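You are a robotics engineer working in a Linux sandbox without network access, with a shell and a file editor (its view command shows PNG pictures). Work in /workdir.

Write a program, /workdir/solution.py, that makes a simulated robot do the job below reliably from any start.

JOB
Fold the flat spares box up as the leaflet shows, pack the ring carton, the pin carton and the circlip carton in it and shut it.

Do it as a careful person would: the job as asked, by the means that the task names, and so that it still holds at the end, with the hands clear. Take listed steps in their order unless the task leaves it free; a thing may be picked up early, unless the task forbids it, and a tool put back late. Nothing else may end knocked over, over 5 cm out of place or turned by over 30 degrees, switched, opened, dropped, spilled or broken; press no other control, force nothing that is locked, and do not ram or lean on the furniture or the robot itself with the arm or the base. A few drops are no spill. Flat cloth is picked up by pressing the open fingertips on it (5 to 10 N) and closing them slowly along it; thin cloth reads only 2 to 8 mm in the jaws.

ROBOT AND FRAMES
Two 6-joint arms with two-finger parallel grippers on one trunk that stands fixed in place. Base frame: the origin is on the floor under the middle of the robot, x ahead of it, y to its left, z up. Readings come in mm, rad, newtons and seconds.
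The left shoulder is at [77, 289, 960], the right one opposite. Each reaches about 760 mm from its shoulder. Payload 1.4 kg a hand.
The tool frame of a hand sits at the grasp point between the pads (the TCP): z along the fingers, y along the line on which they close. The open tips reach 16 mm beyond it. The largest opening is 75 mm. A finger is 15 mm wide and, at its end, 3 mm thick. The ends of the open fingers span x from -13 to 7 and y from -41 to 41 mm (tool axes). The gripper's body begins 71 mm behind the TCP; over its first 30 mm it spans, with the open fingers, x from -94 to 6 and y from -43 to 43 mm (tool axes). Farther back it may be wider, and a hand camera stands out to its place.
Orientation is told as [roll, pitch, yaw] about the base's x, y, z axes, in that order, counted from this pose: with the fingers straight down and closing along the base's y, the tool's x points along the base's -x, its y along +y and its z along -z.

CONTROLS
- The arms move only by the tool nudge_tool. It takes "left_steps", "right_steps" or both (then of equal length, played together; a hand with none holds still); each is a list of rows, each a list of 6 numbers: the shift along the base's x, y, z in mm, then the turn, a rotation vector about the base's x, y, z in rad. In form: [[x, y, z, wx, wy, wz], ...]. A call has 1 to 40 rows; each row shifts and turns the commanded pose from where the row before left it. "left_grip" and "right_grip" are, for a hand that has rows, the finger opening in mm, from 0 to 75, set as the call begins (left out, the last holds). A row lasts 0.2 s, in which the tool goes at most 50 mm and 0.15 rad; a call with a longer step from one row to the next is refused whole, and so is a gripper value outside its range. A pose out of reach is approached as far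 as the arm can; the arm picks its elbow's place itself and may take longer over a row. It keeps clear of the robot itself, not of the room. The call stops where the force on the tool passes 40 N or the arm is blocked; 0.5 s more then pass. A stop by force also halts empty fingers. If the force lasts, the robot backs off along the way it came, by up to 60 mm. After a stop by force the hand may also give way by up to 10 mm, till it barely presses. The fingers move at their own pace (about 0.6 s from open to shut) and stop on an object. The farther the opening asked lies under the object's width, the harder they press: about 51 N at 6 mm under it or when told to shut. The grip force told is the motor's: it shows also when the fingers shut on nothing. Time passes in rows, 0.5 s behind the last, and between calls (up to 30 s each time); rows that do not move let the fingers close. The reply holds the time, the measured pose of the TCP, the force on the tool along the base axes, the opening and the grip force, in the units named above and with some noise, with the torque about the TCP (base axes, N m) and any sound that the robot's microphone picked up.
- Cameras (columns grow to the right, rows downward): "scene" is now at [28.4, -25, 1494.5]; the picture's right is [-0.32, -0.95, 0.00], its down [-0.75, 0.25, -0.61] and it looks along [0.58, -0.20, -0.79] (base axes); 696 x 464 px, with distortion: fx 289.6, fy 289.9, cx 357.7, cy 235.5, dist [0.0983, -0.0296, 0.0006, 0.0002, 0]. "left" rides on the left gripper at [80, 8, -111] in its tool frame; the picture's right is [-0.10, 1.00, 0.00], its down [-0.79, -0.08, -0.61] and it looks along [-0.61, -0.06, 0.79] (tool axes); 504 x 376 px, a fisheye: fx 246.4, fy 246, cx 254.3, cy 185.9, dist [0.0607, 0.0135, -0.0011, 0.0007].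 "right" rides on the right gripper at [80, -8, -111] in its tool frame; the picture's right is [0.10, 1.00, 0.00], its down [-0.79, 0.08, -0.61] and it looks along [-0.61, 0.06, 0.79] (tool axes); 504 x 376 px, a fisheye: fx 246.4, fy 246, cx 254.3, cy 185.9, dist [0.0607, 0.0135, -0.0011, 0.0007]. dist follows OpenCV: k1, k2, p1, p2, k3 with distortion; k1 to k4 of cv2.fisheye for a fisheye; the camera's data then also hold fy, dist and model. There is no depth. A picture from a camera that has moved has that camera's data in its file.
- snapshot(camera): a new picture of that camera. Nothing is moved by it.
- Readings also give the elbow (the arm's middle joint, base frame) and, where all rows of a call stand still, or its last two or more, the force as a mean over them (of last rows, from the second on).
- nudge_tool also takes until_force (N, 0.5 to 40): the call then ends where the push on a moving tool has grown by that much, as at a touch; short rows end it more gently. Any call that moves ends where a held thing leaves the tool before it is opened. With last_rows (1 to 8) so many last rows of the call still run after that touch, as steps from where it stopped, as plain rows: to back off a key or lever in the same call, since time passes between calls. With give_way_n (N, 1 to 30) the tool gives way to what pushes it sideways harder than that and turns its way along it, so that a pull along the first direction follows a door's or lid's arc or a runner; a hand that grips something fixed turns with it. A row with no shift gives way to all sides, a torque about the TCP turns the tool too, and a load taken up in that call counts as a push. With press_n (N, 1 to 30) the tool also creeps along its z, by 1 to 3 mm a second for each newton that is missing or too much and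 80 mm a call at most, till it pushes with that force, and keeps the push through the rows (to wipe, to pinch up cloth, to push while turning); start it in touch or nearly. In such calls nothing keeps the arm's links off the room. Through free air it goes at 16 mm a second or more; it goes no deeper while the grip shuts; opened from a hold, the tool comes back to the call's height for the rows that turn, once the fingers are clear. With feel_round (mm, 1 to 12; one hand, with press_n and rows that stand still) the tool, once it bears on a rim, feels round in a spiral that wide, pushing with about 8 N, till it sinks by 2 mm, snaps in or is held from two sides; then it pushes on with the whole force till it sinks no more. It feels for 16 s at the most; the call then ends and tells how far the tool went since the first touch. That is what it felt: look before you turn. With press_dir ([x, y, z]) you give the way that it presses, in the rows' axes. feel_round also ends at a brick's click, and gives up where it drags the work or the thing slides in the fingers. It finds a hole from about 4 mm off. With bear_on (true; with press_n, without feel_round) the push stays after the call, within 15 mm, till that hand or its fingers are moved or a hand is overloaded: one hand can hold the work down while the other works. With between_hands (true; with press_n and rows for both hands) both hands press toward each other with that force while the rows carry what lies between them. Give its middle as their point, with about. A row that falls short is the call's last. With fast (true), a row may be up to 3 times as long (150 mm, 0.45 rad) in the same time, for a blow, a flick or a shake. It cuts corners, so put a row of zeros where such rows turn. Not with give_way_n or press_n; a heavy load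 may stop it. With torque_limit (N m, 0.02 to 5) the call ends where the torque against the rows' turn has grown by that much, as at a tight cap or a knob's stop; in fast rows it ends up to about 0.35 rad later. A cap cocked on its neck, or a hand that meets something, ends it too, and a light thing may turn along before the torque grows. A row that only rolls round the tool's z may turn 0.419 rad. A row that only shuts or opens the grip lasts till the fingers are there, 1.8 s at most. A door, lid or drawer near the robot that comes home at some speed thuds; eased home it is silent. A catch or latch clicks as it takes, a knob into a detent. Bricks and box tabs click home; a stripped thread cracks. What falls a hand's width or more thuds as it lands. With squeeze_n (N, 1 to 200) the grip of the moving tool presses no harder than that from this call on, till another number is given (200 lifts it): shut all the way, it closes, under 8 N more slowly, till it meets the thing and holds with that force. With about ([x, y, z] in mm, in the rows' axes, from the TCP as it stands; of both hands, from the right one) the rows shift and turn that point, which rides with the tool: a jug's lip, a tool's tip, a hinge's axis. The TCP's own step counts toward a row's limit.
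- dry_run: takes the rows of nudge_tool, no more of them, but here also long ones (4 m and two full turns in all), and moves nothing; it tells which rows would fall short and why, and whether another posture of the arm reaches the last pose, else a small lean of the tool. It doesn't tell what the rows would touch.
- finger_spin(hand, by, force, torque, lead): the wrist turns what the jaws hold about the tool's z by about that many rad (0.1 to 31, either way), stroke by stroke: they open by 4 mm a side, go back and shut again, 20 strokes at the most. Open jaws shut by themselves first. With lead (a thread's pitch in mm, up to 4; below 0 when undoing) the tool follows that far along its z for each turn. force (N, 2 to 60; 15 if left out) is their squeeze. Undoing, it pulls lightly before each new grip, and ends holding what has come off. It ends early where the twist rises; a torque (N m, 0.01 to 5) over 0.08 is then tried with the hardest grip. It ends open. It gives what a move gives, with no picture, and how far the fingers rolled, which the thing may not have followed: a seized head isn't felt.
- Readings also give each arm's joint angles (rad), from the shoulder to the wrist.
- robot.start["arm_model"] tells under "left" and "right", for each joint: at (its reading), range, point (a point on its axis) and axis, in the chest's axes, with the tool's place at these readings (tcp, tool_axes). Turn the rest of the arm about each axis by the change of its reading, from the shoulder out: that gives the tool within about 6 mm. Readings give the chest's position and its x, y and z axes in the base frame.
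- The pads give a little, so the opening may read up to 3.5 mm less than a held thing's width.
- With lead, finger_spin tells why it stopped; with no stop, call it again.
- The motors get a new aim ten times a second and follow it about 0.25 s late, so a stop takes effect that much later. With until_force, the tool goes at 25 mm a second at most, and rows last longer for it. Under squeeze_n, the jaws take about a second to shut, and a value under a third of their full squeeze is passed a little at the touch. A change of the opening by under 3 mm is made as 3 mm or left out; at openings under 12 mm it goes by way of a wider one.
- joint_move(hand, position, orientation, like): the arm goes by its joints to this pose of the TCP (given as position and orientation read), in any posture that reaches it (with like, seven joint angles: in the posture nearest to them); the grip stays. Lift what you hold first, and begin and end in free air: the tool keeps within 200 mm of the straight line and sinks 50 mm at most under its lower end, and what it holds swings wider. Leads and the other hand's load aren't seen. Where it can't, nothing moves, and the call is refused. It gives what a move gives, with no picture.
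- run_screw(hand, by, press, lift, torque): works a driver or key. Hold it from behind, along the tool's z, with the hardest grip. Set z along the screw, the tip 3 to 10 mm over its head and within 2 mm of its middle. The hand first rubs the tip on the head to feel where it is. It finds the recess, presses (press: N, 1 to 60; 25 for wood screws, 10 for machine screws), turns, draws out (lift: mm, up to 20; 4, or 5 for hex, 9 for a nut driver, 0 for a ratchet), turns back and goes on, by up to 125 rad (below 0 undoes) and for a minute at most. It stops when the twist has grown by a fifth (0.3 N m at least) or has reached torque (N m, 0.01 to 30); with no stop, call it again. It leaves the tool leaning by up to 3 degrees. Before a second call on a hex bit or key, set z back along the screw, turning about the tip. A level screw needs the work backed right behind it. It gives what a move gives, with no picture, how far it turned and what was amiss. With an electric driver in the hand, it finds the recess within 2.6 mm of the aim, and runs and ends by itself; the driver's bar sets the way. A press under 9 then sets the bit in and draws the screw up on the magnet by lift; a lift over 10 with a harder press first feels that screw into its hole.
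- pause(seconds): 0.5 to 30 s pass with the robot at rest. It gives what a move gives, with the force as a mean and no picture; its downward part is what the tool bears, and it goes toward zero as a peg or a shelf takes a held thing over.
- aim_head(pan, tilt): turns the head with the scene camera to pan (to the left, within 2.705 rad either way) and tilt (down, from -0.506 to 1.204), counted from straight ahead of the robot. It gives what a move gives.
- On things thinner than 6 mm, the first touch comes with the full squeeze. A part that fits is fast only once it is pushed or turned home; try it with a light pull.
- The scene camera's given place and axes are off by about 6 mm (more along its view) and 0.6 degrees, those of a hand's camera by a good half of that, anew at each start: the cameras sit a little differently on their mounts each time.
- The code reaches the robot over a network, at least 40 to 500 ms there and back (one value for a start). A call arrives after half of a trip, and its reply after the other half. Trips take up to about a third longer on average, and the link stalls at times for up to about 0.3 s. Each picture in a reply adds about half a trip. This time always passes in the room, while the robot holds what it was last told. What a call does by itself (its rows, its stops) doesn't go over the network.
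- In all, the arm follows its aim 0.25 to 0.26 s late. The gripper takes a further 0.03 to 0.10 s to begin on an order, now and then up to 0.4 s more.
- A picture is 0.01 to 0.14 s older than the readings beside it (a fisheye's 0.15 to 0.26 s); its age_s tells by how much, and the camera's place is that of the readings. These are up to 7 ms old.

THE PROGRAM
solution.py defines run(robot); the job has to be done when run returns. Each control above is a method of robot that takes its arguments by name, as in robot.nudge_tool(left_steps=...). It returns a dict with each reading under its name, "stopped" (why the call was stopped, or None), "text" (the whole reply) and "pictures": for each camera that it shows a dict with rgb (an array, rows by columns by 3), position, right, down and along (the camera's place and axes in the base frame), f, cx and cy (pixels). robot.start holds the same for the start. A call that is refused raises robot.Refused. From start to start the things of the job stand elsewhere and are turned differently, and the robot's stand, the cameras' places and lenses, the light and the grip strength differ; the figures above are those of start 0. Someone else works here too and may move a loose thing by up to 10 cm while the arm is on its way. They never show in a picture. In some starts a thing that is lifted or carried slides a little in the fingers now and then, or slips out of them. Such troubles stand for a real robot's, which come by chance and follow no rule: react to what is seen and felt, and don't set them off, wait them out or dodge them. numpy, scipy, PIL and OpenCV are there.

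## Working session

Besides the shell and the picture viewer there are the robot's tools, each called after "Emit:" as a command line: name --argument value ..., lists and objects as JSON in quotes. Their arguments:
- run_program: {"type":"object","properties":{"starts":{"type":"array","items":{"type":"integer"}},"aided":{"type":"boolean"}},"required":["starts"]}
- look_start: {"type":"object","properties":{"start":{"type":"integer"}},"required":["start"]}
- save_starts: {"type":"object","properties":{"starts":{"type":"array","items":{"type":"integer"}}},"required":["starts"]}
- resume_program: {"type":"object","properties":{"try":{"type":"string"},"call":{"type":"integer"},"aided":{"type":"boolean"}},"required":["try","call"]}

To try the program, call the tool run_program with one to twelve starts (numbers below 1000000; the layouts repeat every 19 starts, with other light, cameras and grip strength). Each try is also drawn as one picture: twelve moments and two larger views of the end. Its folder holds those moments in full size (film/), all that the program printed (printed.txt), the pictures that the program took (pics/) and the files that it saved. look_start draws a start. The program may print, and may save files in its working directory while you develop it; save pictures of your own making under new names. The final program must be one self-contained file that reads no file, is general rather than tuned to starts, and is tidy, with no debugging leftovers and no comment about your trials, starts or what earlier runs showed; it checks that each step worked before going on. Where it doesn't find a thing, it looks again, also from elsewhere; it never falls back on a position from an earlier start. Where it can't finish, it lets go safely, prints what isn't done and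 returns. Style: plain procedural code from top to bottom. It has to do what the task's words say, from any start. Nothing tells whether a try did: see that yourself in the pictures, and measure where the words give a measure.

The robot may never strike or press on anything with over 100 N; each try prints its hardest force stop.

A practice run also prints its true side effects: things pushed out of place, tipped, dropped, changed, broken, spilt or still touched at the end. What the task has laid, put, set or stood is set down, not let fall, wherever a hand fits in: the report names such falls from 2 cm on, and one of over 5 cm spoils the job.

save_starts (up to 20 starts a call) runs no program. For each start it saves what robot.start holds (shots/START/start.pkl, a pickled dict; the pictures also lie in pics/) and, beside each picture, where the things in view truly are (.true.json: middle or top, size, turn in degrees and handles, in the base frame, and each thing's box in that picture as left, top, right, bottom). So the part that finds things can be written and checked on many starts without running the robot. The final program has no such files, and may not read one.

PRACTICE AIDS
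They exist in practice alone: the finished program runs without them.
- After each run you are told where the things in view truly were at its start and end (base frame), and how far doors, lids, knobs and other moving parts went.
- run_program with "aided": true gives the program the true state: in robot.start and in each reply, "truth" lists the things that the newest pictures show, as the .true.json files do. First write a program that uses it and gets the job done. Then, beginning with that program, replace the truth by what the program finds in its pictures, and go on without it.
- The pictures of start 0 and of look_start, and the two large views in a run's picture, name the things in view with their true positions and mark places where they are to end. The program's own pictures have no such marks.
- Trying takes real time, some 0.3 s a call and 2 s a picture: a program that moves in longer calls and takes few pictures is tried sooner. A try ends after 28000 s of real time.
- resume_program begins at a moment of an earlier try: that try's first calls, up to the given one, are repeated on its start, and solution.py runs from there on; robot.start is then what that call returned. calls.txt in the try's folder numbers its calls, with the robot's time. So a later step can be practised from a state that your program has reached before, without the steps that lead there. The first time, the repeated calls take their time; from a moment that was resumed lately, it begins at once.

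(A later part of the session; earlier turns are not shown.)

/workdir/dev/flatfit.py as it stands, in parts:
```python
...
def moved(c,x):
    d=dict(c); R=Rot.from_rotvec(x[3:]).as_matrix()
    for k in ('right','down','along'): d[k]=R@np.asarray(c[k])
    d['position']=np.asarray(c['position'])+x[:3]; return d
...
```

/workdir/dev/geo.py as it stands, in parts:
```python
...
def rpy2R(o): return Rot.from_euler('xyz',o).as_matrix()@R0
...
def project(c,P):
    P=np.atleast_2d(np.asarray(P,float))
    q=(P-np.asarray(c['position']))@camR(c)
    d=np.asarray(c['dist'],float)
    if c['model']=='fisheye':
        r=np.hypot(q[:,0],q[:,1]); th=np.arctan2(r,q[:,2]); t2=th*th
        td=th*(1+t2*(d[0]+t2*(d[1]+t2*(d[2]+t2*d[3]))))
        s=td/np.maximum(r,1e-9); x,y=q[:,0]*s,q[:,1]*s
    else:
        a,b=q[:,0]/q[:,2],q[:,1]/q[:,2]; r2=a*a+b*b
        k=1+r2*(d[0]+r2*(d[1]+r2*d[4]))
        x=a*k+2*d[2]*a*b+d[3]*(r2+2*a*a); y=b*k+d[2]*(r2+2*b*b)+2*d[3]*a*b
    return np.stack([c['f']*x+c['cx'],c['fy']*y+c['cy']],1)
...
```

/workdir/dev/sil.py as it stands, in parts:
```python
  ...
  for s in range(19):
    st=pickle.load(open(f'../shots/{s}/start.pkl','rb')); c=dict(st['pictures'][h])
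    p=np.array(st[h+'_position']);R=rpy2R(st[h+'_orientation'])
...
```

View /tmp/m.png

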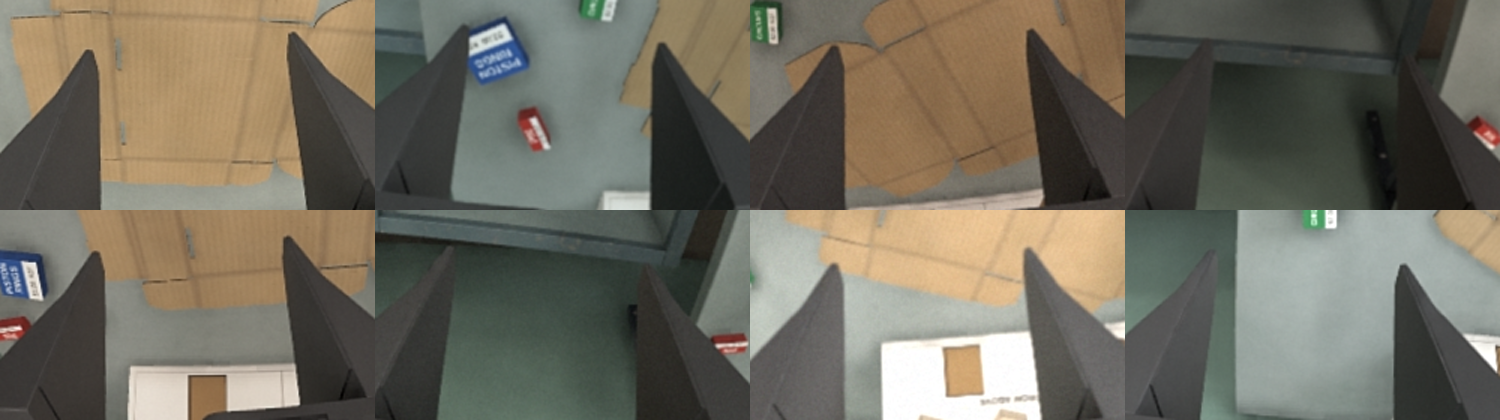

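```bash
mkdir -p /workdir/src; cd /workdir/src; cat > a_base.py <<'EOF'
"""Folds a flat mailer box, packs three cartons in it and shuts it.

Lengths are in mm and angles in rad unless a name says otherwise. A pose is a
pair (position, rotation matrix) in the robot's base frame. The box frame has
its origin in the middle of the floor panel, u along the creases of the front
and back walls, v toward the lid and w up.
"""
from types import SimpleNamespace

import cv2
import numpy as np
from scipy.spatial.transform import Rotation

HANDS = ("left", "right")
OTHER = {"left": "right", "right": "left"}
EX, EY, EZ = np.eye(3)
DOWN = np.diag([-1.0, 1.0, -1.0])
DEG = np.pi / 180


class Failed(Exception):
    """A step of the job could not be done."""


# ---------------------------------------------------------------- geometry

def unit(v):
    v = np.asarray(v, float)
    return v / np.maximum(np.linalg.norm(v, axis=-1, keepdims=True), 1e-12)


def turn(rotvec):
    return Rotation.from_rotvec(rotvec).as_matrix()


def turn_between(start, end):
    return Rotation.from_matrix(end @ np.swapaxes(start, -1, -2)).as_rotvec()


def spin(axis, angle):
    """Rotation matrices about base axis 0, 1 or 2."""
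    angle = np.asarray(angle, float)
    i, j = (axis + 1) % 3, (axis + 2) % 3
    m = np.zeros(angle.shape + (3, 3))
    m[..., axis, axis] = 1
    m[..., i, i] = m[..., j, j] = np.cos(angle)
    m[..., j, i] = np.sin(angle)
    m[..., i, j] = -np.sin(angle)
    return m


def place(pose, points):
    return np.asarray(points, float) @ pose[1].T + pose[0]


def local(pose, points):
    return (np.asarray(points, float) - pose[0]) @ pose[1]


def wrap(angle):
    return (angle + np.pi) % (2 * np.pi) - np.pi


def project(lens, pose, points):
    """Pixels of base-frame points for a camera at pose."""
    q = local(pose, points)
    d = lens["dist"]
    if lens["model"] == "fisheye":
        r = np.hypot(q[..., 0], q[..., 1])
        angle = np.minimum(np.arctan2(r, q[..., 2]), 1.9)
        t = angle ** 2
        scale = angle * (1 + t * (d[0] + t * (d[1] + t * (d[2] + t * d[3])))) / np.maximum(r, 1e-9)
        x, y = q[..., 0] * scale, q[..., 1] * scale
    else:
        depth = np.maximum(q[..., 2], 1.0)
        a, b = q[..., 0] / depth, q[..., 1] / depth
        t = np.minimum(a * a + b * b, 3.0)
        k = 1 + t * (d[0] + t * (d[1] + t * d[4]))
        x = a * k + 2 * d[2] * a * b + d[3] * (t + 2 * a * a)
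        y = b * k + 2 * d[3] * a * b + d[2] * (t + 2 * b * b)
    return np.stack([lens["f"] * x + lens["cx"], lens["fy"] * y + lens["cy"]], -1)


def told_pose(picture):
    u, _, vt = np.linalg.svd(np.array([picture[k] for k in ("right", "down", "along")], float).T)
    return np.array(picture["position"], float), u @ vt


# ---------------------------------------------------------------- the arms

ARM_BASE = {"left": np.array([60.0, 300.0, 960.0]), "right": np.array([60.0, -300.0, 960.0])}
SHOULDER, UPPER_ARM, WRIST_DROP = 20.0, 264.0, 74.0
FOREARM = np.array([245.0, 0.0, 60.0])
WRIST_IN_TOOL = np.array([-44.0, 0.0, -166.3])
JOINT_LOW = np.array([-2.5, -1.536, 0.035, -1.536, -1.536, -2.059])
JOINT_HIGH = np.array([2.5, 2.059, 3.054, 1.536, 1.536, 2.059])
LINK_MASS = np.array([1.3, 0.95, 0.45, 0.4, 0.75])


def chain(hand, q):
    """Tool position and rotation, and a point on and the axis of each joint."""
    q = np.asarray(q, float)
    yaw = spin(2, q[..., 0])
    fore = q[..., 1] + q[..., 2] - np.pi / 2
    pitch = yaw @ spin(1, fore + q[..., 3] - np.pi / 2)
    side = pitch @ spin(0, q[..., 4])
    rot = side @ spin(2, q[..., 5]) @ DOWN
    shoulder = ARM_BASE[hand] + yaw[..., 0] * SHOULDER
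    elbow = shoulder + (yaw @ spin(1, q[..., 1]))[..., 2] * UPPER_ARM
    knuckle = elbow + yaw @ spin(1, fore) @ FOREARM
    wrist = knuckle - pitch[..., 2] * WRIST_DROP
    points = np.stack([ARM_BASE[hand] + 0 * wrist, shoulder, elbow, knuckle, wrist, wrist], -2)
    axes = np.stack([yaw[..., 2], yaw[..., 1], yaw[..., 1], yaw[..., 1], pitch[..., 0], side[..., 2]], -2)
    return wrist - rot @ WRIST_IN_TOOL, rot, points, axes


def solve_joints(hand, position, rot):
    """Joint angles for tool poses, and how far (rad) they stay inside their ranges."""
    wrist = position + rot @ WRIST_IN_TOOL - ARM_BASE[hand]
    q0 = np.arctan2(wrist[..., 1], wrist[..., 0])
    m = spin(2, -q0) @ rot @ DOWN
    q4 = -np.arcsin(np.clip(m[..., 1, 2], -1, 1))
    pitch = np.arctan2(m[..., 0, 2], m[..., 2, 2])
    q5 = np.arctan2(m[..., 1, 0], m[..., 1, 1])
    r = np.hypot(wrist[..., 0], wrist[..., 1]) - SHOULDER + WRIST_DROP * np.sin(pitch)
    z = wrist[..., 2] + WRIST_DROP * np.cos(pitch)
    fore = np.linalg.norm(FOREARM)
    cos_bend = (r * r + z * z - UPPER_ARM ** 2 - fore ** 2) / (2 * UPPER_ARM * fore)
    bend = np.arccos(np.clip(cos_bend, -1, 1))
    q1 = np.arctan2(r, z) - np.arctan2(fore * np.sin(bend), UPPER_ARM + fore * np.cos(bend))
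    q2 = bend + np.arctan2(FOREARM[2], FOREARM[0])
    q = np.stack([q0, q1, q2, pitch - q1 - q2 + np.pi, q4, q5], -1)
    room = np.minimum(q - JOINT_LOW, JOINT_HIGH - q).min(-1)
    return q, np.minimum(room, bend - 0.2 - np.maximum(cos_bend - 1, 0) * 3)


def gravity_load(hand, q):
    """Rough torque (N m) of the arm's weight about each joint."""
    tool, _, points, axes = chain(hand, q)
    ends = np.concatenate([points[..., 1:5, :], (0.75 * points[..., 5, :] + 0.25 * tool)[..., None, :],
                           (0.45 * points[..., 5, :] + 0.55 * tool)[..., None, :]], -2)
    middles = (ends[..., :-1, :] + ends[..., 1:, :]) / 2
    lever = middles[..., None, :, :] - points[..., :, None, :]
    carried = np.arange(1, 6)[None, :] >= np.arange(6)[:, None]
    moment = (lever * (carried * LINK_MASS)[..., None]).sum(-2)
    return -9.81e-3 * (moment[..., 1] * axes[..., 0] - moment[..., 0] * axes[..., 1])


def twist_matrix(points, axes, at):
    """Shift and turn of the point at for a unit turn about each axis."""
    return np.vstack([np.cross(axes, at - points).T, axes.T])


# The hand, in tool axes. A finger is a claw: rows give z, its x from and to, and its thickness.
FINGER = np.array([[16, -5, 6, 2.5], [8, -11, 6.7, 3.5], [0, -18, 7.3, 6], [-10, -27, 8, 8.5], [-22, -37, 9, 12],
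                   [-40, -55, 10.5, 19], [-50, -75, 11.5, 24], [-62, -94, 12, 25]])
TIP = np.array([0.5, 0.0, 16.0])


def finger_points(opening, side):
    z = np.array([16, 12, 8, 4, 0, -5, -10, -16, -22, -28, -34, -40, -45, -50, -56, -62.0])
    back, front, thick = (np.interp(-z, -FINGER[:, 0], FINGER[:, k]) for k in (1, 2, 3))
    return np.array([[x, side * (opening / 2 + y), z[i]] for i in range(len(z))
                     for x in np.linspace(back[i], front[i], 2 + int((front[i] - back[i]) / 25))
                     for y in (0, thick[i])])


def grid_points(xs, ys, zs):
    return np.stack(np.meshgrid(xs, ys, zs), -1).reshape(-1, 3).astype(float)


PALM = grid_points(np.linspace(-94, 15, 5), np.linspace(-48, 48, 5), [-63, -92])
BARREL = np.array([[-44 + 32 * np.cos(a), 32 * np.sin(a), z]
                   for a in np.arange(8) * np.pi / 4 for z in (-120, -160, -195)])
CAMERA_BODY = np.vstack([grid_points([68, 108], [-25, 25], [-102, -142]), grid_points([15, 40], [-6, 6], [-120])])


def hand_parts(opening):
    return [finger_points(opening, 1), finger_points(opening, -1), PALM, BARREL, CAMERA_BODY]


# ---------------------------------------------------------------- the box

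HALF_CARD = 1.5
WALL_U, WALL_V, WALL_H = 96.5, 71.5, 48.1


def mirrored(half):
    return half + [(-u, v) for u, v in half[::-1]]


def box_panels():
    """Name, parent, a point of its crease, the way it extends from there, and its flat outline."""
    panels = [("floor", None, (0, 0), (0, 0), mirrored([(96.5, -71.5), (96.5, 71.5)]))]
    for s, tag in ((-1, "-"), (1, "+")):
        side = [(96.5, -68.3), (144.6, -68.3), (144.6, 68.3), (96.5, 68.3)]
        front = [(99.8, -68.3), (99.8, -126.8), (132, -126.8), (142.7, -107), (142.7, -68.3)]
        back = [(99.8, 68.3), (142.4, 68.3), (142.4, 105), (132.2, 124), (99.8, 124)]
        panels += [("side" + tag, "floor", (s * 96.5, 0), (s, 0), [(s * u, v) for u, v in side]),
                   ("front ear" + tag, "side" + tag, (0, -68.3), (0, -1), [(s * u, v) for u, v in front]),
                   ("back ear" + tag, "side" + tag, (0, 68.3), (0, 1), [(s * u, v) for u, v in back])]
    panels += [("front", "floor", (0, -71.5), (0, -1), mirrored([(97.8, -119.6), (97.8, -71.5)])),
               ("rim", "front", (0, -119.6), (0, -1), mirrored([(94, -126.6), (94, -119.6)])),
               ("inner", "rim", (0, -126.6), (0, -1), mirrored([(91, -170.6), (94, -126.6)])),
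               ("back", "floor", (0, 71.5), (0, 1), mirrored([(96, 71.5), (96, 119.6)])),
               ("lid", "back", (0, 119.6), (0, 1), mirrored([(92, 119.6), (92, 252.6)])),
               ("flap", "lid", (0, 252.6), (0, 1), mirrored([(86, 252.6), (75.5, 292)]))]
    wing = [(92, 127), (104, 130.5), (112, 138.3), (122, 152.3), (131.4, 171), (131.4, 231), (92, 245)]
    for s, tag in ((-1, "-"), (1, "+")):
        panels.append(("wing" + tag, "lid", (s * 92, 0), (s, 0), [(s * u, v) for u, v in wing]))
    names = [p[0] for p in panels]
    made = []
    for name, parent, point, way, outline in panels:
        corners = np.array(outline, float)
        ahead = np.roll(corners, -1, 0) - corners
        normals = unit(ahead[:, ::-1] * [1, -1])
        normals *= np.sign(((corners - corners.mean(0)) * normals).sum(1))[:, None]
        index = len(made)
        made.append(SimpleNamespace(
            name=name, parent=names.index(parent) if parent else -1, point=np.array([*point, 0.0]),
            way=np.array([*way, 0.0]), axis=np.cross([*way, 0.0], EZ), corners=corners, normals=normals,
            limits=(corners * normals).sum(1),
            line=(made[names.index(parent)].line + [index]) if parent else []))
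    return made


PANELS = box_panels()
INDEX = {p.name: i for i, p in enumerate(PANELS)}
TAG = {-1: "-", 1: "+"}
MOVED_BY = np.array([[k in p.line for k in range(1, len(PANELS))] for p in PANELS])


def panel_poses(box, folds):
    """Pose of every panel's flat coordinates; folds has the crease angle of each panel but the floor."""
    poses = [box]
    for panel, angle in zip(PANELS[1:], folds):
        rot = turn(panel.axis * angle)
        parent = poses[panel.parent]
        poses.append((place(parent, panel.point - rot @ panel.point), parent[1] @ rot))
    return poses


def outside(panel, flat_points):
    """How far points of a panel's plane lie outside its outline (below 0: inside)."""
    return (flat_points[..., :2] @ panel.normals.T - panel.limits).max(-1)


def panel_distance(panel, pose, points):
    q = local(pose, points)
    return np.hypot(np.maximum(outside(panel, q), 0), q[..., 2]) - HALF_CARD


def ray_depths(poses, eye, points, grow=0.0):
    """For each panel, where the rays from eye meet it, as a share of the way to points."""
    depths = np.full((len(PANELS), len(points)), np.inf)
    for k, (panel, pose) in enumerate(zip(PANELS, poses)):
        start = local(pose, eye)
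        way = (points - eye) @ pose[1]
        share = -start[2] / np.where(np.abs(way[:, 2]) < 1e-9, 1e-9, way[:, 2])
        hit = (share > 0) & (outside(panel, start + way * share[:, None]) < grow)
        depths[k, hit] = share[hit]
    return depths


def outline_samples(step=5.0):
    """Points on the panels' edges: panel, place, outward normal, and whether the edge is a crease."""
    rows = []
    for k, panel in enumerate(PANELS):
        for a, b, normal in zip(panel.corners, np.roll(panel.corners, -1, 0), panel.normals):
            length = np.linalg.norm(b - a)
            beyond = (a + b) / 2 + 0.5 * normal
            own = k > 0 and outside(PANELS[panel.parent], beyond) < 0
            if any(c.parent == k and outside(c, beyond) < 0 for c in PANELS) or length < 9:
                continue
            for s in np.linspace(3, length - 3, max(2, int(length / step))):
                p = a + (b - a) * s / length
                if panel.name == "inner" and normal[1] < -0.9:
                    if min(abs(abs(p[0]) - 35.5), abs(abs(p[0]) - 68.5)) < 3:
                        continue
                    p = p - [0, 3.1 * (35.5 < abs(p[0]) < 68.5)]
                rows.append([k, *p, 0, *normal, 0, own])
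    rows = np.array(rows)
    return SimpleNamespace(panel=rows[:, 0].astype(int), at=rows[:, 1:4], normal=rows[:, 4:7], crease=rows[:, 7] > 0)


EDGES = outline_samples()

EOF
cd /workdir; python3 -c "
import sys; sys.path.insert(0,'src'); sys.path.insert(0,'dev')
from a_base import *
import geo,pickle,kin
np.set_printoptions(precision=3,suppress=True,linewidth=190)
L=pickle.load(open('runs/004_start4/log.pkl','rb'))
for l in L[2:170:45]:
  r=l['r']
  if 'left_position' not in r: continue
  for h in HANDS:
    p=np.array(r[h+'_position']);R=geo.rpy2R(r[h+'_orientation'])
    q,room=solve_joints(h,p,R); print(h,q,np.array(r[h+'_joint angles'])[kin.IDX],room.round(2),chain(h,q)[0]-p,gravity_load(h,q))
print(len(EDGES.at),EDGES.crease.sum())
"
```

```text
left [-0.236  0.175  2.313  0.273  0.413  0.373] [0.236 0.176 2.313 0.274 1.984 0.374] 0.74 [0. 0. 0.] [ 0.     5.888  4.444  0.443 -0.166  0.027]
right [-0.344  0.105  1.808  1.215 -0.003  0.344] [-0.344  0.105  1.808  1.215  1.573 -0.344] 0.32 [ 0. -0.  0.] [ 0.     5.853  4.987 -0.121  0.052 -0.001]
left [-0.63  -0.232  2.365  0.546  0.49   0.301] [ 0.628 -0.232  2.367  0.545  2.059  0.3  ] 0.69 [-0.  0. -0.] [ 0.     3.517  5.418  0.549 -0.205  0.035]
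right [-0.341  0.109  1.817  1.211 -0.002  0.343] [-0.342  0.108  1.819  1.211  1.573 -0.344] 0.32 [0. 0. 0.] [ 0.     5.87   4.964 -0.136  0.052 -0.   ]
left [ 0.403  0.125  1.806  1.188 -0.007 -0.394] [-0.403  0.126  1.805  1.189  1.562 -0.394] 0.35 [-0.  0. -0.] [-0.     6.027  4.994 -0.103 -0.054  0.   ]
right [ 1.086  0.675  1.661  0.125 -0.155  0.917] [ 1.086  0.675  1.66   0.126  1.724 -0.918] 1.14 [-0.  0.  0.] [-0.    10.521  5.345  0.901  0.16  -0.074]
709 353
```

```bash
cd /workdir/src; cat > b_state.py <<'EOF'
# ---------------------------------------------------------------- what is known
# One Kalman filter holds the box's pose, its crease angles, the head camera's error and, for each
# arm, the errors that lie between its motors' readings and its true hand and camera.

BOX, FOLDS, HEAD = slice(0, 6), slice(6, 20), slice(20, 26)
JOINT_TERMS = 7
ARM_SPREAD = np.concatenate([
    [.015, .015, .015, .04, .04, .04], [.002, .002, .002, .003, .003, .003], [.008] * 6, [.008] * 6,
    [0, .001, .002, .01, .02, .02], [.002, .001, .001, .002, .002, .003], [0, 0, 0, .003, .003, .003],
    [3, 3, 3, .006, .006, .006], [2.5, 2.5, 2.5, .005, .005, .005]]) + 1e-6
ARM = {hand: slice(26 + i * len(ARM_SPREAD), 26 + (i + 1) * len(ARM_SPREAD)) for i, hand in enumerate(HANDS)}
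HOME_JOINTS = np.array([0.0, 0.5, 1.6, 0.8, 0.0, 0.0])
TABLE_GUESS = 740.0
JOINT_LAG = np.array([.007, .006, .016, .016, .014, .013])
LAG_PER_LOAD = np.array([0, .0019, 0, .003, 0, 0])


def told_tool(reply, hand):
    rot = Rotation.from_euler("xyz", reply[hand + "_orientation"]).as_matrix() @ DOWN
    return np.array(reply[hand + "_position"], float), rot


def new_job(robot):
    start = robot.start
    spread = np.concatenate([[1, 1, 15, 1e-4, 1e-4, 1e-2], [1e-3] * 14, [4, 4, 6, .008, .008, .008],
                             ARM_SPREAD, ARM_SPREAD])
    job = SimpleNamespace(robot=robot, x=np.zeros(len(spread)), cov=np.diag(spread ** 2), arms={}, reply=start,
                          obstacles={})
    job.x[2] = TABLE_GUESS + HALF_CARD
    for hand in HANDS:
        tool = told_tool(start, hand)
        camera = told_pose(start["pictures"][hand])
        q = solve_joints(hand, *tool)[0]
        job.arms[hand] = SimpleNamespace(
            q=q, aim=q.copy(), way=np.zeros(6), opening=start[hand + "_grip_width"], lost=0.001,
            mount=(local(tool, camera[0]), tool[1].T @ camera[1]), lag_scale=np.ones(6))
    return job


def box_pose(x):
    return x[:3].copy(), spin(2, x[5]) @ spin(1, x[4]) @ spin(0, x[3])


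def fold(job, name):
    return job.x[FOLDS][INDEX[name] - 1]


def expect(job, name, angle, spread):
    """Tells the filter that a crease has been moved."""
    i = FOLDS.start + INDEX[name] - 1
    job.x[i] = angle
    job.cov[i, :] = job.cov[:, i] = 0
    job.cov[i, i] = spread ** 2


def loosen(job, shift=0.0, folds=0.0):
    """Tells the filter that the box may have slid and its creases may have crept."""
    i = np.array([0, 1, 5])
    job.cov[i, i] += (shift * np.array([1, 1, 1 / 120])) ** 2
    i = np.arange(FOLDS.start, FOLDS.stop)
    job.cov[i, i] += (folds * (job.x[FOLDS] > 3 * DEG)) ** 2


def joint_terms(hand, q, way):
    """What each joint's error is made of: a constant, a wandering rest, runout, sag and play."""
    load = gravity_load(hand, q)
    one = np.ones_like(load)
    return np.stack([one, one, np.sin(q - HOME_JOINTS), np.cos(q - HOME_JOINTS) - 1,
                     load - [0, 7, 5, 0.4, 0, 0], way * one, np.tanh(load / 0.05)], -2)


def arm_errors(job, hand):
    values = job.x[ARM[hand]].reshape(-1, 6)
    return values[:JOINT_TERMS], values[JOINT_TERMS], values[JOINT_TERMS + 1]


def true_chain(job, hand, q, way):
    joints, foot, _ = arm_errors(job, hand)
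    position, rot, points, axes = chain(hand, q + (joint_terms(hand, q, way) * joints).sum(-2))
    lean = (ARM_BASE[hand] + foot[:3], turn(foot[3:]))
    return (place(lean, position - ARM_BASE[hand]), lean[1] @ rot,
            place(lean, points - ARM_BASE[hand]), axes @ lean[1].T)


def tool_pose(job, hand):
    arm = job.arms[hand]
    return true_chain(job, hand, arm.q, arm.way)[:2]


def tip_place(job, hand, tip=TIP):
    return place(tool_pose(job, hand), tip)


def motor_joints(job, hand, position, rot):
    """The joint readings at which the true hand has these poses, and their room to the joints' ends."""
    joints, foot, _ = arm_errors(job, hand)
    lean = (ARM_BASE[hand] + foot[:3], turn(foot[3:]))
    true, room = solve_joints(hand, local(lean, position) + ARM_BASE[hand], lean[1].T @ rot)
    q = true - joints[0]
    q = true - (joint_terms(hand, q, 0.0) * joints).sum(-2)
    slack = np.minimum(np.minimum(q - JOINT_LOW, JOINT_HIGH - q).min(-1), q[..., 2] - 0.44)
    return q, np.where(room < -0.1, room, slack)


def camera_mount(job, hand):
    mount, error = job.arms[hand].mount, arm_errors(job, hand)[2]
    return mount[0] + error[:3], turn(error[3:]) @ mount[1]


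def camera_state(job, name, picture):
    """The camera's true pose, and how a change of the filter's state shifts and turns it."""
    told = told_pose(picture)
    slope = np.zeros((6, len(job.x)))
    if name == "scene":
        error = job.x[HEAD]
        slope[:, HEAD] = np.kron(np.eye(2), told[1])
        return (place(told, error[:3]), told[1] @ turn(error[3:])), slope
    arm = job.arms[name]
    rot = told[1] @ arm.mount[1].T
    q = solve_joints(name, told[0] - rot @ arm.mount[0], rot)[0]
    position, rot, points, axes = true_chain(job, name, q, arm.way)
    mount = camera_mount(job, name)
    eye = place((position, rot), mount[0])
    twist = twist_matrix(points, axes, eye)
    foot = np.hstack([np.eye(6)[:, :3], twist_matrix(ARM_BASE[name], np.eye(3), eye)])
    slope[:, ARM[name]] = np.hstack([twist * term for term in joint_terms(name, q, arm.way)]
                                    + [foot, np.kron(np.eye(2), rot)])
    return (eye, rot @ mount[1]), slope


def absorb(job, slope, prior, change, posterior):
    """Takes into the filter what a fit found out about the quantities slope @ state."""
    gain = np.linalg.solve(prior, slope @ job.cov).T
    job.x = job.x + gain @ change
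    job.cov = job.cov - gain @ (prior - posterior) @ gain.T
    job.cov = (job.cov + job.cov.T) / 2


def take_reply(job, reply):
    job.reply = reply
    for hand in HANDS:
        arm = job.arms[hand]
        q = solve_joints(hand, *told_tool(reply, hand))[0]
        keep = np.exp(-np.linalg.norm(q - arm.q) ** 1.5 / 0.8)
        i = np.arange(6, 12) + ARM[hand].start
        job.x[i] *= keep
        job.cov[i, :] *= keep
        job.cov[:, i] *= keep
        job.cov[i, i] += (1 - keep ** 2) * ARM_SPREAD[6:12] ** 2
        arm.q, arm.opening = q, reply[hand + "_grip_width"]


def arm_shapes(job, hand):
    """Point clouds whose hulls cover the hand and the arm's links."""
    arm = job.arms[hand]
    position, rot, points, _ = true_chain(job, hand, arm.q, arm.way)
    ball = unit(grid_points([-1, 0, 1], [-1, 0, 1], [-1, 0, 1]))
    links = [np.concatenate([a + (b - a) * s + ball * radius for s in np.linspace(0, 1, 4)])
             for a, b, radius in ((points[0] - [0, 0, 60], points[1], 60), (points[1], points[2], 58),
                                  (points[2], points[3], 62), (points[3], points[4], 62))]
    return [place((position, rot), part) for part in hand_parts(arm.opening)] + links


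EOF
cat > c_vision.py <<'EOF'
# ---------------------------------------------------------------- seeing the box

SHELF = grid_points(np.linspace(20, 165, 4), np.linspace(-420, 420, 9), [860, 900])


def take_picture(job, name):
    return job.robot.snapshot(camera=name)["pictures"][name]


def colour_maps(picture):
    """Warmth (log of red over blue) and log brightness."""
    rgb = cv2.GaussianBlur(picture["rgb"].astype(np.float32), (0, 0), 0.7) + 6
    return np.log(rgb[..., 0] / rgb[..., 2]), np.log(rgb.mean(2))


def sample(image, pixels, beyond=np.nan):
    pixels = np.asarray(pixels, np.float32)
    flat = pixels.reshape(-1, pixels.shape[-2], 2) if pixels.ndim > 2 else pixels[None]
    if flat.size == 0:
        return np.zeros(pixels.shape[:-1], np.float32)
    values = cv2.remap(image, flat, None, cv2.INTER_LINEAR, borderMode=cv2.BORDER_CONSTANT, borderValue=beyond)
    return values.reshape(pixels.shape[:-1] + image.shape[2:])


def robot_mask(job, name, picture, camera):
    """1 where the robot may hide the scene, or the lens gives no picture."""
    mask = np.zeros(picture["rgb"].shape[:2], np.uint8)
    shapes = [SHELF] if name == "scene" else []
    for hand in HANDS:
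        parts = arm_shapes(job, hand)
        shapes += parts[:3] if hand == name else parts
    for points in shapes:
        points = points[unit(local(camera, points))[:, 2] > (0.3 if name == "scene" else 0.05)]
        if len(points) > 2:
            cv2.fillConvexPoly(mask, cv2.convexHull(project(picture, camera, points).round().astype(np.int32)), 1)
    if name != "scene":
        rows, columns = np.indices(mask.shape)
        mask[np.hypot(columns - picture["cx"], rows - picture["cy"]) > 1.13 * picture["f"]] = 1
    size = 5 if name == "scene" else 9
    return cv2.dilate(mask, np.ones((size, size), np.uint8)).astype(np.float32)


def new_view(job, name, picture):
    camera, slope = camera_state(job, name, picture)
    warmth, light = colour_maps(picture)
    return SimpleNamespace(name=name, picture=picture, camera=camera, slope=slope, warmth=warmth, light=light,
                           mask=robot_mask(job, name, picture, camera), card=None)


def shifted_camera(camera, change):
    return camera[0] + change[:3], turn(change[3:]) @ camera[1]


def visible_edges(view, camera, poses, chosen=None):
    """Where the panels' edges lie in the picture, and whether card or background lies beyond them."""
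    pick = np.arange(len(EDGES.panel)) if chosen is None else np.flatnonzero(chosen[EDGES.panel])
    panel, crease = EDGES.panel[pick], EDGES.crease[pick]
    rots = np.array([p[1] for p in poses])[panel]
    points = np.array([p[0] for p in poses])[panel] + np.einsum("nij,nj->ni", rots, EDGES.at[pick])
    outward = np.einsum("nij,nj->ni", rots, EDGES.normal[pick])
    along = np.cross(rots[..., 2], outward)
    ray = unit(points - camera[0])
    facing = -(ray * rots[..., 2]).sum(1)
    across = unit(np.cross(along, ray))
    across *= np.sign((across * outward).sum(1))[:, None]
    points = points + HALF_CARD * np.where(crease[:, None], across, rots[..., 2] * np.sign(facing)[:, None])
    pixels = project(view.picture, camera, points)
    gradient = np.stack([project(view.picture, camera, points + e) - pixels for e in np.eye(3)], -1)
    normal = unit(np.einsum("nij,nj->ni", gradient, along)[:, ::-1] * [1, -1])
    scale = np.einsum("ni,nij,nj->n", normal, gradient, across)
    normal *= np.sign(scale)[:, None]
    scale = np.maximum(np.abs(scale), 0.05)
    rows = np.arange(len(pick))
    depths = ray_depths(poses, camera[0], points - across * 1.0, 1.0)
    depths[panel, rows] = np.inf
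    distance = np.linalg.norm(points - camera[0], axis=1)
    seen = depths.min(0) > 1 - 5 / distance
    depths = ray_depths(poses, camera[0], points + across * (1.5 + 2.5 / scale)[:, None])
    depths[panel, rows] = np.inf
    backed = np.isfinite(depths.min(0))
    seen &= ~(backed & (crease | (depths.min(0) < 1 + 7 / distance)))
    seen &= (sample(view.mask, pixels, 1.0) < 0.5) & (local(camera, points)[:, 2] > 20)
    seen &= np.abs(facing) * scale * 35 > 3
    return SimpleNamespace(panel=panel[seen], points=points[seen], pixels=pixels[seen], normal=normal[seen],
                           scale=scale[seen], backed=backed[seen],
                           gradient=np.einsum("ni,nij->nj", normal, gradient)[seen])


def card_warmth(view, edges):
    inside = sample(view.warmth, edges.pixels - 5 * edges.normal)
    inside = inside[np.isfinite(inside)]
    return float(np.clip(np.percentile(inside, 75), 0.22, 0.75)) if len(inside) > 10 else 0.45


def edge_strength(view, edges, reach):
    """How much each place along the edges' normals looks like the edge of card."""
    offsets = np.arange(-reach - 2.5, reach + 2.6, 0.5)
    pixels = edges.pixels[:, None] + edges.normal[:, None] * offsets[:, None]
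    warmth, light = sample(view.warmth, pixels), sample(view.light, pixels)
    free = sample(view.mask, pixels, 1.0) < 0.5
    cooler = warmth[:, 3:-7] - warmth[:, 7:-3]
    darker = light[:, 3:-7] - light[:, 7:-3]
    on_card = warmth[:, :-10] > view.card - 0.2
    off_card = warmth[:, 10:] < view.card - 0.17
    silhouette = (np.maximum(cooler, 0) + 0.6 * np.abs(darker)) * np.where(off_card, 1.0, 0.3)
    inner = np.maximum(darker, -0.7 * darker) * np.where(off_card, 0.3, 1.0)
    strength = np.where(edges.backed[:, None], inner, silhouette) * (on_card & free[:, :-10] & free[:, 10:])
    return offsets[5:-5], np.nan_to_num(strength)


def strongest(offsets, strength, spread, least):
    """For each profile the offset of the best peak near its middle, and whether there is one."""
    padded = np.pad(strength, ((0, 0), (2, 2)))
    peaks = (strength >= padded[:, 1:-3]) & (strength >= padded[:, 3:-1]) & (strength > least)
    score = peaks * np.minimum(strength, 0.35) * np.exp(-0.5 * (offsets / spread[:, None]) ** 2)
    best = score.argmax(1)
    rows = np.arange(len(best))
    near = np.stack([padded[rows, best + k] for k in range(5)], 1)
    near = np.maximum(near - 0.5 * near[:, 2:3], 1e-9)
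    return offsets[best] + 0.5 * (near @ np.arange(-2, 3)) / near.sum(1), score[rows, best] > 0.1 * least


def edge_slopes(edges, camera, poses):
    """Pixels by which each edge moves outward for a unit change of box pose, creases and camera pose."""
    g = edges.gradient
    origin, rot = poses[0]
    yaw = unit(rot[:, 0] * [1, 1, 0])
    axes = np.array([yaw, np.cross(EZ, yaw), EZ])
    pivots = np.array([place(pose, p.point) for pose, p in zip(poses[1:], PANELS[1:])])
    creases = np.array([pose[1] @ p.axis for pose, p in zip(poses[1:], PANELS[1:])])
    folds = np.einsum("nkj,nj->nk", np.cross(creases, edges.points[:, None] - pivots), g) * MOVED_BY[edges.panel]
    return np.hstack([g, np.cross(edges.points - origin, g) @ axes.T, folds,
                      -g, -np.cross(edges.points - camera[0], g)])


def fit_box(job, view):
    """Fits the box's edges to one picture. Returns the fit; absorb_fit takes it into the filter."""
    slope = np.vstack([np.eye(len(job.x))[:20], view.slope])
    jitter = [0.3] * 3 + [0.0005 if view.name == "scene" else 0.0012] * 3
    prior = slope @ job.cov @ slope.T + np.diag(np.r_[[1e-12] * 20, np.square(jitter)])
    weight = np.linalg.inv(prior)
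    change, posterior, share, count = np.zeros(26), prior, 0.0, 0
    for shrink in (1.0, 0.7, 0.5, 0.3, 0.18, 0.1, 0.05, 0.0, 0.0):
        state = job.x[:20] + change[:20]
        camera = shifted_camera(view.camera, change[20:])
        poses = panel_poses(box_pose(state), state[FOLDS])
        edges = visible_edges(view, camera, poses)
        if len(edges.panel) < 8:
            break
        view.card = card_warmth(view, edges)
        slopes = edge_slopes(edges, camera, poses)
        noise = np.hypot(0.45, 0.5 * edges.scale)
        doubt = np.sqrt(np.maximum(np.einsum("ni,ij,nj->n", slopes, shrink ** 2 * prior + posterior * (shrink < 1),
                                             slopes), 0))
        spread = np.minimum(np.hypot(doubt, 1.5 * noise), 22)
        found, ok = strongest(*edge_strength(view, edges, np.ceil(2.2 * spread.max())), spread, 0.05)
        step = np.zeros(26)
        for width in (1.5, 1.0, 0.6, 0.4):
            miss = found - slopes @ step
            tolerance = np.hypot(width * np.minimum(doubt, 22), 1.3 * noise)
            trust = ok * np.where(edges.backed, 0.5, 1.0) / (1 + (miss / tolerance) ** 2) ** 2
            trust = trust / (2.0 * np.hypot(noise, 0.25 * shrink * doubt)) ** 2
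            posterior = np.linalg.inv(weight + slopes.T @ (slopes * trust[:, None]))
            step = posterior @ (slopes.T @ (trust * found) - weight @ change)
        change = change + step
        good = ok & (np.abs(found - slopes @ step) < 2.5 * noise)
        count, share = int(good.sum()), good[~edges.backed].sum() / max((~edges.backed).sum(), 1)
    return SimpleNamespace(slope=slope, prior=prior, change=change, posterior=posterior, share=share, count=count)


def absorb_fit(job, fit):
    absorb(job, fit.slope, fit.prior, fit.change, fit.posterior)


def finger_outline(opening):
    """Points on the fingers' outline as their own camera sees it, with the edges' directions and outsides."""
    rows = []
    for side in (1, -1):
        for z in np.arange(13.0, -20, -3):
            back, front, thick = (np.interp(-z, -FINGER[:, 0], FINGER[:, k]) for k in (1, 2, 3))
            rows.append([back, side * opening / 2, z, 0.8, 0, 1, 0, -side, 0])
            rows.append([front, side * (opening / 2 + thick), z, -0.08, -side * 0.25, 1, 0, side, 0])
        for y in (0.8, 1.25, 1.7):
            rows.append([6, side * (opening / 2 + y), 16, 0, 1, 0, 0, 0, 1])
    rows = np.array(rows)
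    return rows[:, :3], rows[:, 3:6], rows[:, 6:]


def fit_fingers(job, hand, picture):
    """Finds how the hand's camera sits on its mount from where it sees the open fingers."""
    points, along, away = finger_outline(job.arms[hand].opening)
    light = np.exp(colour_maps(picture)[1])
    slope = np.eye(len(job.x))[ARM[hand]][-6:]
    prior = slope @ job.cov @ slope.T
    weight = np.linalg.inv(prior)
    change = np.zeros(6)
    for spread in (7.0, 5.0, 3.0, 2.0, 1.5, 1.5):
        camera = shifted_camera(camera_mount(job, hand), change)
        pixels = project(picture, camera, points)
        gradient = np.stack([project(picture, camera, points + e) - pixels for e in np.eye(3)], -1)
        normal = unit(np.einsum("nij,nj->ni", gradient, along)[:, ::-1] * [1, -1])
        normal *= np.sign(np.einsum("ni,nij,nj->n", normal, gradient, away))[:, None]
        g = np.einsum("ni,nij->nj", normal, gradient)
        offsets = np.arange(-2.5 * spread - 1, 2.5 * spread + 1.1, 0.5)
        profile = sample(light, pixels[:, None] + normal[:, None] * offsets[:, None])
        rise = (profile[:, 4:] - profile[:, :-4]) / 150 * (profile[:, :-4] < 120)
        found, ok = strongest(offsets[2:-2], np.nan_to_num(rise), np.full(len(points), spread), 0.1)
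        slopes = np.hstack([-g, -np.cross(points - camera[0], g)])
        step = np.zeros(6)
        for tolerance in (spread, spread / 2):
            trust = ok / (1 + ((found - slopes @ step) / tolerance) ** 2) ** 2 / 0.8 ** 2
            posterior = np.linalg.inv(weight + slopes.T @ (slopes * trust[:, None]))
            step = posterior @ (slopes.T @ (trust * found) - weight @ change)
        change = change + step
    share = (ok & (np.abs(found) < 1.2)).mean()
    if share > 0.7:
        absorb(job, slope, prior, change, posterior)
    return share > 0.7


def table_map(view, origin, size, step, image, height):
    """An image of the view laid on the level plane at height; rows run along x and columns along y."""
    x, y = np.meshgrid(origin[0] + step * np.arange(size[0]), origin[1] + step * np.arange(size[1]), indexing="ij")
    points = np.stack([x, y, np.full(x.shape, height)], -1)
    pixels = project(view.picture, view.camera, points)
    seen = (sample(view.mask, pixels, 1.0) < 0.5) & (unit(local(view.camera, points))[..., 2] > 0.35)
    return np.nan_to_num(sample(image, pixels, 0.0)), seen


def find_blank(job, view):
    """Searches the whole table for the flat blank. Returns how well it matches, and x, y and yaw."""
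    step, half = 5.0, 66
    origin = np.array([100.0, -500.0]) - half * step
    size = (140 + 2 * half, 210 + 2 * half)
    warmth, seen = table_map(view, origin, size, step, view.warmth, job.x[2])
    light = table_map(view, origin, size, step, view.light, job.x[2])[0]
    grey = np.median(view.warmth)
    card = np.clip((warmth - grey - 0.22) / 0.1, -1, 1)
    card = np.where(light < np.median(view.light) - 0.45, -1, card) * seen
    best = (-1.0, 0, 0, 0)
    for yaw in np.arange(0, 360, 4) * DEG:
        shape = np.zeros((2 * half + 1,) * 2, np.uint8)
        for panel in PANELS:
            corners = panel.corners @ spin(2, yaw)[:2, :2].T / step + half
            cv2.fillConvexPoly(shape, (corners[:, ::-1] * 16).round().astype(np.int32), 1, shift=4)
        ring = cv2.dilate(shape, np.ones((11, 11), np.uint8)) - shape
        pattern = (shape / shape.sum() - ring / ring.sum()).astype(np.float32) / 2
        _, score, _, (j, i) = cv2.minMaxLoc(cv2.matchTemplate(card.astype(np.float32), pattern, cv2.TM_CCORR))
        best = max(best, (score, *(origin + step * (np.array([i, j]) + half)), yaw))
    return best


EOF
cat > d_motion.py <<'EOF'
# ---------------------------------------------------------------- moving

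ROW_SHIFT, ROW_TURN = 46.0, 0.14


def joint_lag(job, hand, q):
    """How far each joint stays behind its aim through friction."""
    return (JOINT_LAG + LAG_PER_LOAD * np.abs(gravity_load(hand, q))) * job.arms[hand].lag_scale


def lead_joints(job, hand, path, offset=0.0):
    """Aims that make the joints follow path in spite of their friction, and the way each last went."""
    arm = job.arms[hand]
    lag = joint_lag(job, hand, path)
    play = arm_errors(job, hand)[0][5]
    before, way = arm.q + play * arm.way, arm.way.copy()
    aims = []
    for q, dead, push in zip(path, lag, offset + 0 * path):
        way = np.clip(way + (q - before) / 0.0015, -1, 1)
        aims.append(q + way * (dead - play) + push)
        before = q
    return np.array(aims), way


def rows_for(hand, aims):
    """Splits each step between aims so that no row is too long. Returns the number of rows for each step."""
    position, rot = chain(hand, aims)[:2]
    shift = np.linalg.norm(np.diff(position, axis=0), axis=1)
    angle = np.linalg.norm(turn_between(rot[:-1], rot[1:]), axis=1)
    return np.maximum(np.ceil(np.maximum(shift / ROW_SHIFT, angle / ROW_TURN) * 1.04), 1).astype(int)


def send(job, aims, grips=None, rest=0, **options):
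    """Plays joint aims (the same number for each hand named). Returns why it stopped early, or None."""
    aims = {hand: np.vstack([job.arms[hand].aim, a, np.repeat(a[-1:], rest, 0)]) for hand, a in aims.items()}
    parts = np.max([rows_for(hand, a) for hand, a in aims.items()], 0)
    times = np.r_[0, np.concatenate([k + np.arange(1, n + 1) / n for k, n in enumerate(parts)])]
    aims = {hand: np.stack([np.interp(times, np.arange(len(a)), a[:, j]) for j in range(6)], 1)
            for hand, a in aims.items()}
    for first in range(0, len(times) - 1, 40):
        call = dict(options)
        for hand, a in aims.items():
            position, rot = chain(hand, a[first:first + 41])[:2]
            rows = np.hstack([np.diff(position, axis=0), turn_between(rot[:-1], rot[1:])])
            call[hand + "_steps"] = rows.round(6).tolist()
            if first == 0 and grips and grips.get(hand) is not None:
                call[hand + "_grip"] = float(grips[hand])
            job.arms[hand].aim = a[first:first + 41][-1]
        reply = job.robot.nudge_tool(**call)
        take_reply(job, reply)
        if reply["stopped"] or "out of reach" in reply["text"]:
            for hand in aims:
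                job.arms[hand].aim, job.arms[hand].lost = job.arms[hand].q.copy(), 0.03
            return reply["stopped"] or "out of reach"
    return None


def follow(job, paths, grips=None, rest=0, free=False, pushes=None, **options):
    """Moves true hands through poses, one for each row. With free, nothing touches them at the end."""
    aims, ways, starts = {}, {}, {}
    for hand, (positions, rots) in paths.items():
        q, room = motor_joints(job, hand, positions, rots)
        if room.min() < -0.03:
            raise Failed(f"the {hand} hand cannot reach where it is needed")
        offset = push_offset(hand, q, pushes[hand]) if pushes and hand in pushes else 0.0
        aims[hand], ways[hand] = lead_joints(job, hand, q, offset)
        aims[hand] = np.clip(aims[hand], JOINT_LOW + 0.005, JOINT_HIGH - 0.005)
        starts[hand] = np.vstack([job.arms[hand].q, q])
    stopped = send(job, aims, grips, rest, **options)
    for hand in paths:
        job.arms[hand].way = ways[hand]
        if free and not stopped:
            learn_lag(job, hand, starts[hand])
    return stopped


def learn_lag(job, hand, path):
    """After a free move, corrects the aim that the robot is thought to hold, by where the joints came to rest."""
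    arm = job.arms[hand]
    went = np.array([(path[-1] - path[k]) * arm.way for k in range(max(len(path) - 4, 0), len(path) - 1)]).max(0)
    clear = went > 0.006 + 2 * (arm.lost > 0.01) * JOINT_LAG
    lag = joint_lag(job, hand, arm.q)
    miss = (arm.aim - arm.q - arm.way * lag) * clear
    gain = arm.lost ** 2 / (arm.lost ** 2 + 0.003 ** 2)
    arm.aim = arm.aim - gain * miss
    arm.lag_scale = np.clip(arm.lag_scale + 0.08 * (1 - gain) * miss * arm.way / lag, 0.6, 1.6)
    arm.lost = np.hypot(np.sqrt(1 - gain * clear) * arm.lost, 0.0005)


JOINT_STIFFNESS = np.array([80.0, 80.0, 80.0, 10.0, 10.0, 10.0])


def push_offset(hand, q, forces):
    """How far beyond q the joints have to be aimed for the fingertips to press with these forces (N)."""
    position, rot, points, axes = chain(hand, q)
    lever = np.cross(axes, (position + rot @ TIP)[..., None, :] - points) / 1000
    return (lever * np.asarray(forces, float)[..., None, :]).sum(-1) / JOINT_STIFFNESS


def line(start, end, step=25.0, tip=TIP, rows=None):
    """Poses from start (left out) to end that move the point tip along a straight line."""
    a, b = place(start, tip), place(end, tip)
    rotvec = turn_between(start[1], end[1])
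    rows = rows or int(max(np.linalg.norm(b - a) / step, np.linalg.norm(rotvec) / min(step / 220, 0.11))) + 1
    share = np.arange(1, rows + 1)[:, None] / rows
    rots = turn(share * rotvec) @ start[1]
    return a + share * (b - a) - rots @ tip, rots


def at_tip(point, rot, tip=TIP):
    return np.asarray(point, float) - rot @ tip, rot


def joined(*paths):
    return np.concatenate([p[0] for p in paths]), np.concatenate([p[1] for p in paths])


def settle(job, hand, pose, tip=TIP, within=1.2, tries=4):
    """Corrects a free hand till the point tip is where pose puts it."""
    for _ in range(tries):
        if np.linalg.norm(tip_place(job, hand, tip) - place(pose, tip)) < within:
            break
        follow(job, {hand: line(tool_pose(job, hand), pose, tip=tip, rows=1)}, free=True)


def slide(job, hand, pose, step=25.0, grip=None, tip=TIP, free=True, **options):
    return follow(job, {hand: line(tool_pose(job, hand), pose, step, tip)}, {hand: grip}, free=free, **options)


def swing(job, goals, grips=None, rest=0):
    """Moves hands by their joints to true poses."""
    ends = {hand: motor_joints(job, hand, *pose)[0] for hand, pose in goals.items()}
    rows = max(int(max(np.abs(q - job.arms[hand].q).max() / 0.11,
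                       np.linalg.norm(goals[hand][0] - tool_pose(job, hand)[0]) / 38)) for hand, q in ends.items()) + 2
    share = np.sin(np.arange(1, rows + 1)[:, None] / rows * 1.2) / np.sin(1.2)
    paths = {hand: true_chain(job, hand, job.arms[hand].q + share * (q - job.arms[hand].q), 0.0)[:2]
             for hand, q in ends.items()}
    return follow(job, paths, grips, rest, free=True)


def hand_rotation(heading, lean, lean_heading=None):
    """The fingers' tips lean toward lean_heading; upright, the camera looks toward heading."""
    lean_heading = heading if lean_heading is None else lean_heading
    return spin(2, lean_heading) @ spin(1, -np.asarray(lean)) @ spin(2, heading - np.asarray(lean_heading)) @ DOWN


def bearing(hand, point):
    return np.arctan2(point[1] - ARM_BASE[hand][1], point[0] - ARM_BASE[hand][0])


def park_pose(hand):
    side = np.sign(ARM_BASE[hand][1])
    return np.array([290.0, side * 450, 985.0]), hand_rotation(side * 0.55, 0.15)


EOF
cd ..; cat > dev/fing.py <<'EOF'
import sys,pickle; sys.path.insert(0,'/workdir/dev')
exec(''.join(open(f'/workdir/src/{n}.py').read() for n in ('a_base','b_state','c_vision','d_motion')))
np.set_printoptions(precision=2,suppress=True,linewidth=190)
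import time
E=[];R=[]
for s in range(19):
    st=pickle.load(open(f'/workdir/shots/{s}/start.pkl','rb')); job=new_job(SimpleNamespace(start=st))
    t=[t for t in __import__('json').load(open(f'/workdir/shots/{s}/pics/000_scene.true.json'))['things'] if t['name']=='flat spares box'][0]
    b=find_blank(job,new_view(job,'scene',st['pictures']['scene']))
    print(s,round(b[0],2),np.array(b[1:3])-t['centre'][:2],round(wrap(b[3]-t['yaw']*DEG)/DEG),end=' ')
    for h in HANDS:
        pic=st['pictures'][h]; ok=fit_fingers(job,h,pic); print(ok,end=' ')
        if ok:
            E.append(arm_errors(job,h)[2]); P,al,aw=finger_outline(74.9); cam=camera_mount(job,h); light=np.exp(colour_maps(pic)[1])
            d=np.arange(-3,3.01,.1); px=project(pic,cam,P[:,None]+aw[:,None]*d[:,None]); pr=sample(light,px); g=pr[:,10:]-pr[:,:-10]
            w=np.clip(g-.6*g.max(1,keepdims=True),0,None); R.append(np.where(g.max(1)>15,w@d[5:-5]/w.sum(1),np.nan))
    print()
print(len(E),np.mean(E,0)*[1,1,1,1e3,1e3,1e3],np.std(E,0)*[1,1,1,1e3,1e3,1e3]); print(np.nanmedian(R,0).reshape(2,-1))
EOF
python3 -W ignore dev/fing.py
```

```text
0 0.48 [-14. -25.] 17 False False 
1 0.58 [  5. -10.] 0 False False 
2 0.78 [-12.   3.] 2 False False 
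3 0.51 [ 10. -12.] 0 False False 
4 0.6 [  3. -16.] -2 False False 
5 0.58 [13.  2.] 0 False False 
6 0.52 [-13.  -8.] 11 False False 
7 0.52 [ 6. -3.] -1 False False 
8 0.42 [-2. -1.] 2 False False 
9 0.45 [ -9. -20.] 8 False False 
10 0.56 [-11.   2.] 1 False False 
11 0.53 [ 7. -6.] 0 False False 
12 0.58 [ -4. -16.] -1 True False 
13 0.4 [ -4. -17.] 4 False False 
14 0.41 [-1. -3.] 1 False False 
15 0.62 [0. 5.] 1 False False 
16 0.64 [16.  6.] -2 False False 
17 0.74 [3. 5.] 0 False False 
18 0.61 [  2. -13.] 0 False False 
1 [ 4.41 -0.24  0.41 -1.33  2.4   2.47] [0. 0. 0. 0. 0. 0.]
[[ 0.18  0.11  0.17  0.26  0.2  -0.12  0.34 -0.64  0.17 -1.22 -0.03 -1.59 -0.19 -1.99 -0.35 -2.2  -0.46 -2.36 -0.5  -2.43 -0.7  -2.43  0.03  0.32  0.47]
 [ 0.05  0.42  0.21  0.34  0.38 -0.07  0.32 -0.71  0.36 -1.29  0.22 -1.78  0.01 -2.13 -0.11 -2.33 -0.19 -2.4  -0.46 -2.43 -0.65 -2.46 -0.41 -0.17  0.12]]
```

```bash
cd /workdir; python3 - <<'EOF'
s=open('src/c_vision.py').read()
s=s.replace("""            back, front, thick = (np.interp(-z, -FINGER[:, 0], FINGER[:, k]) for k in (1, 2, 3))
            rows.append([back""","""            back, front = (np.interp(-z, -FINGER[:, 0], FINGER[:, k]) for k in (1, 2))
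            thick = 3 + 0.05 * (16 - z) + 0.003 * (16 - z) ** 2
            rows.append([back""").replace("-side * 0.25, 1","-side * 0.15, 1").replace("for y in (0.8, 1.25, 1.7)","for y in (1.0, 1.4, 1.8)")
open('src/c_vision.py','w').write(s)
EOF
sed -i 's/^    b=find_blank/    b=[0,0,0,0] #/' dev/fing.py; python3 -W ignore dev/fing.py | cut -c1-220 | awk '/True|False/{printf "%s %s|",$(NF-1),$NF;next}{print}'
```

```text
True True|True True|True True|True False|True False|True True|True False|True False|True False|True True|True False|True True|True False|True False|True True|True False|True False|True False|True True|27 [-0.66  0.18  0.72 -0.21 -1.03 -0.  ] [3.26 1.9  3.76 1.2  1.26 1.66]
[[ 0.01  0.    0.11  0.1   0.11  0.17  0.12  0.21  0.11  0.18 -0.07  0.12 -0.28 -0.03 -0.43 -0.19 -0.58 -0.45 -0.74 -0.58 -0.91 -0.45 -0.11  0.11  0.33]
 [-0.05  0.15  0.06  0.18  0.11  0.2   0.14  0.17  0.12  0.09 -0.05 -0.01 -0.22 -0.19 -0.39 -0.42 -0.52 -0.72 -0.7  -1.01 -0.82 -0.81 -0.06  0.09  0.25]]
```

```bash
cd /workdir; sed -i 's/for z in np.arange(13.0, -20, -3):/for z in np.arange(13.0, -10, -2):/' src/c_vision.py; cat > /tmp/a.py <<'EOF'
import pickle
exec(''.join(open(f'/workdir/src/{n}.py').read() for n in ('a_base','b_state','c_vision','d_motion')))
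np.set_printoptions(precision=2,suppress=True,linewidth=190)
L=pickle.load(open('runs/004_start4/log.pkl','rb'))
for h in HANDS:
  D=[]
  for l in L:
    if l['tag'] in('go'+h,'small'+h):
        r=l['r']; q=solve_joints(h,*told_tool(r,h))[0]; qc=solve_joints(h,*l['cmd'][h])[0]
        p,R,P,A=chain(h,q); J=twist_matrix(P,A,p); J[:3]/=1000
        D.append((J,qc-q,np.array(r[h+'_mean force']),np.array(r[h+'_wrist_torque'])))
  for name,f in [('inv',lambda J:np.linalg.inv(J.T)[:3]),('pos',lambda J:np.linalg.pinv(J[:3].T))]+[(f'ridge{w}',lambda J,w=w:np.linalg.solve(J@J.T+np.diag([0,0,0,w,w,w]),J)[:3]) for w in (.1,1,10)]:
    A=np.vstack([-f(J)*d for J,d,F,T in D]); b=np.concatenate([F for J,d,F,T in D])
    k=np.linalg.lstsq(A,b,rcond=None)[0]; print(h,name,k,(A@k-b).std().round(2),b.std().round(2))
EOF
python3 /tmp/a.py
```

```text
Traceback (most recent call last):
  File "/tmp/a.py", line 11, in <module>
    D.append((J,qc-q,np.array(r[h+'_mean force']),np.array(r[h+'_wrist_torque'])))
                              ~^^^^^^^^^^^^^^^^^
KeyError: 'left_mean force'
```

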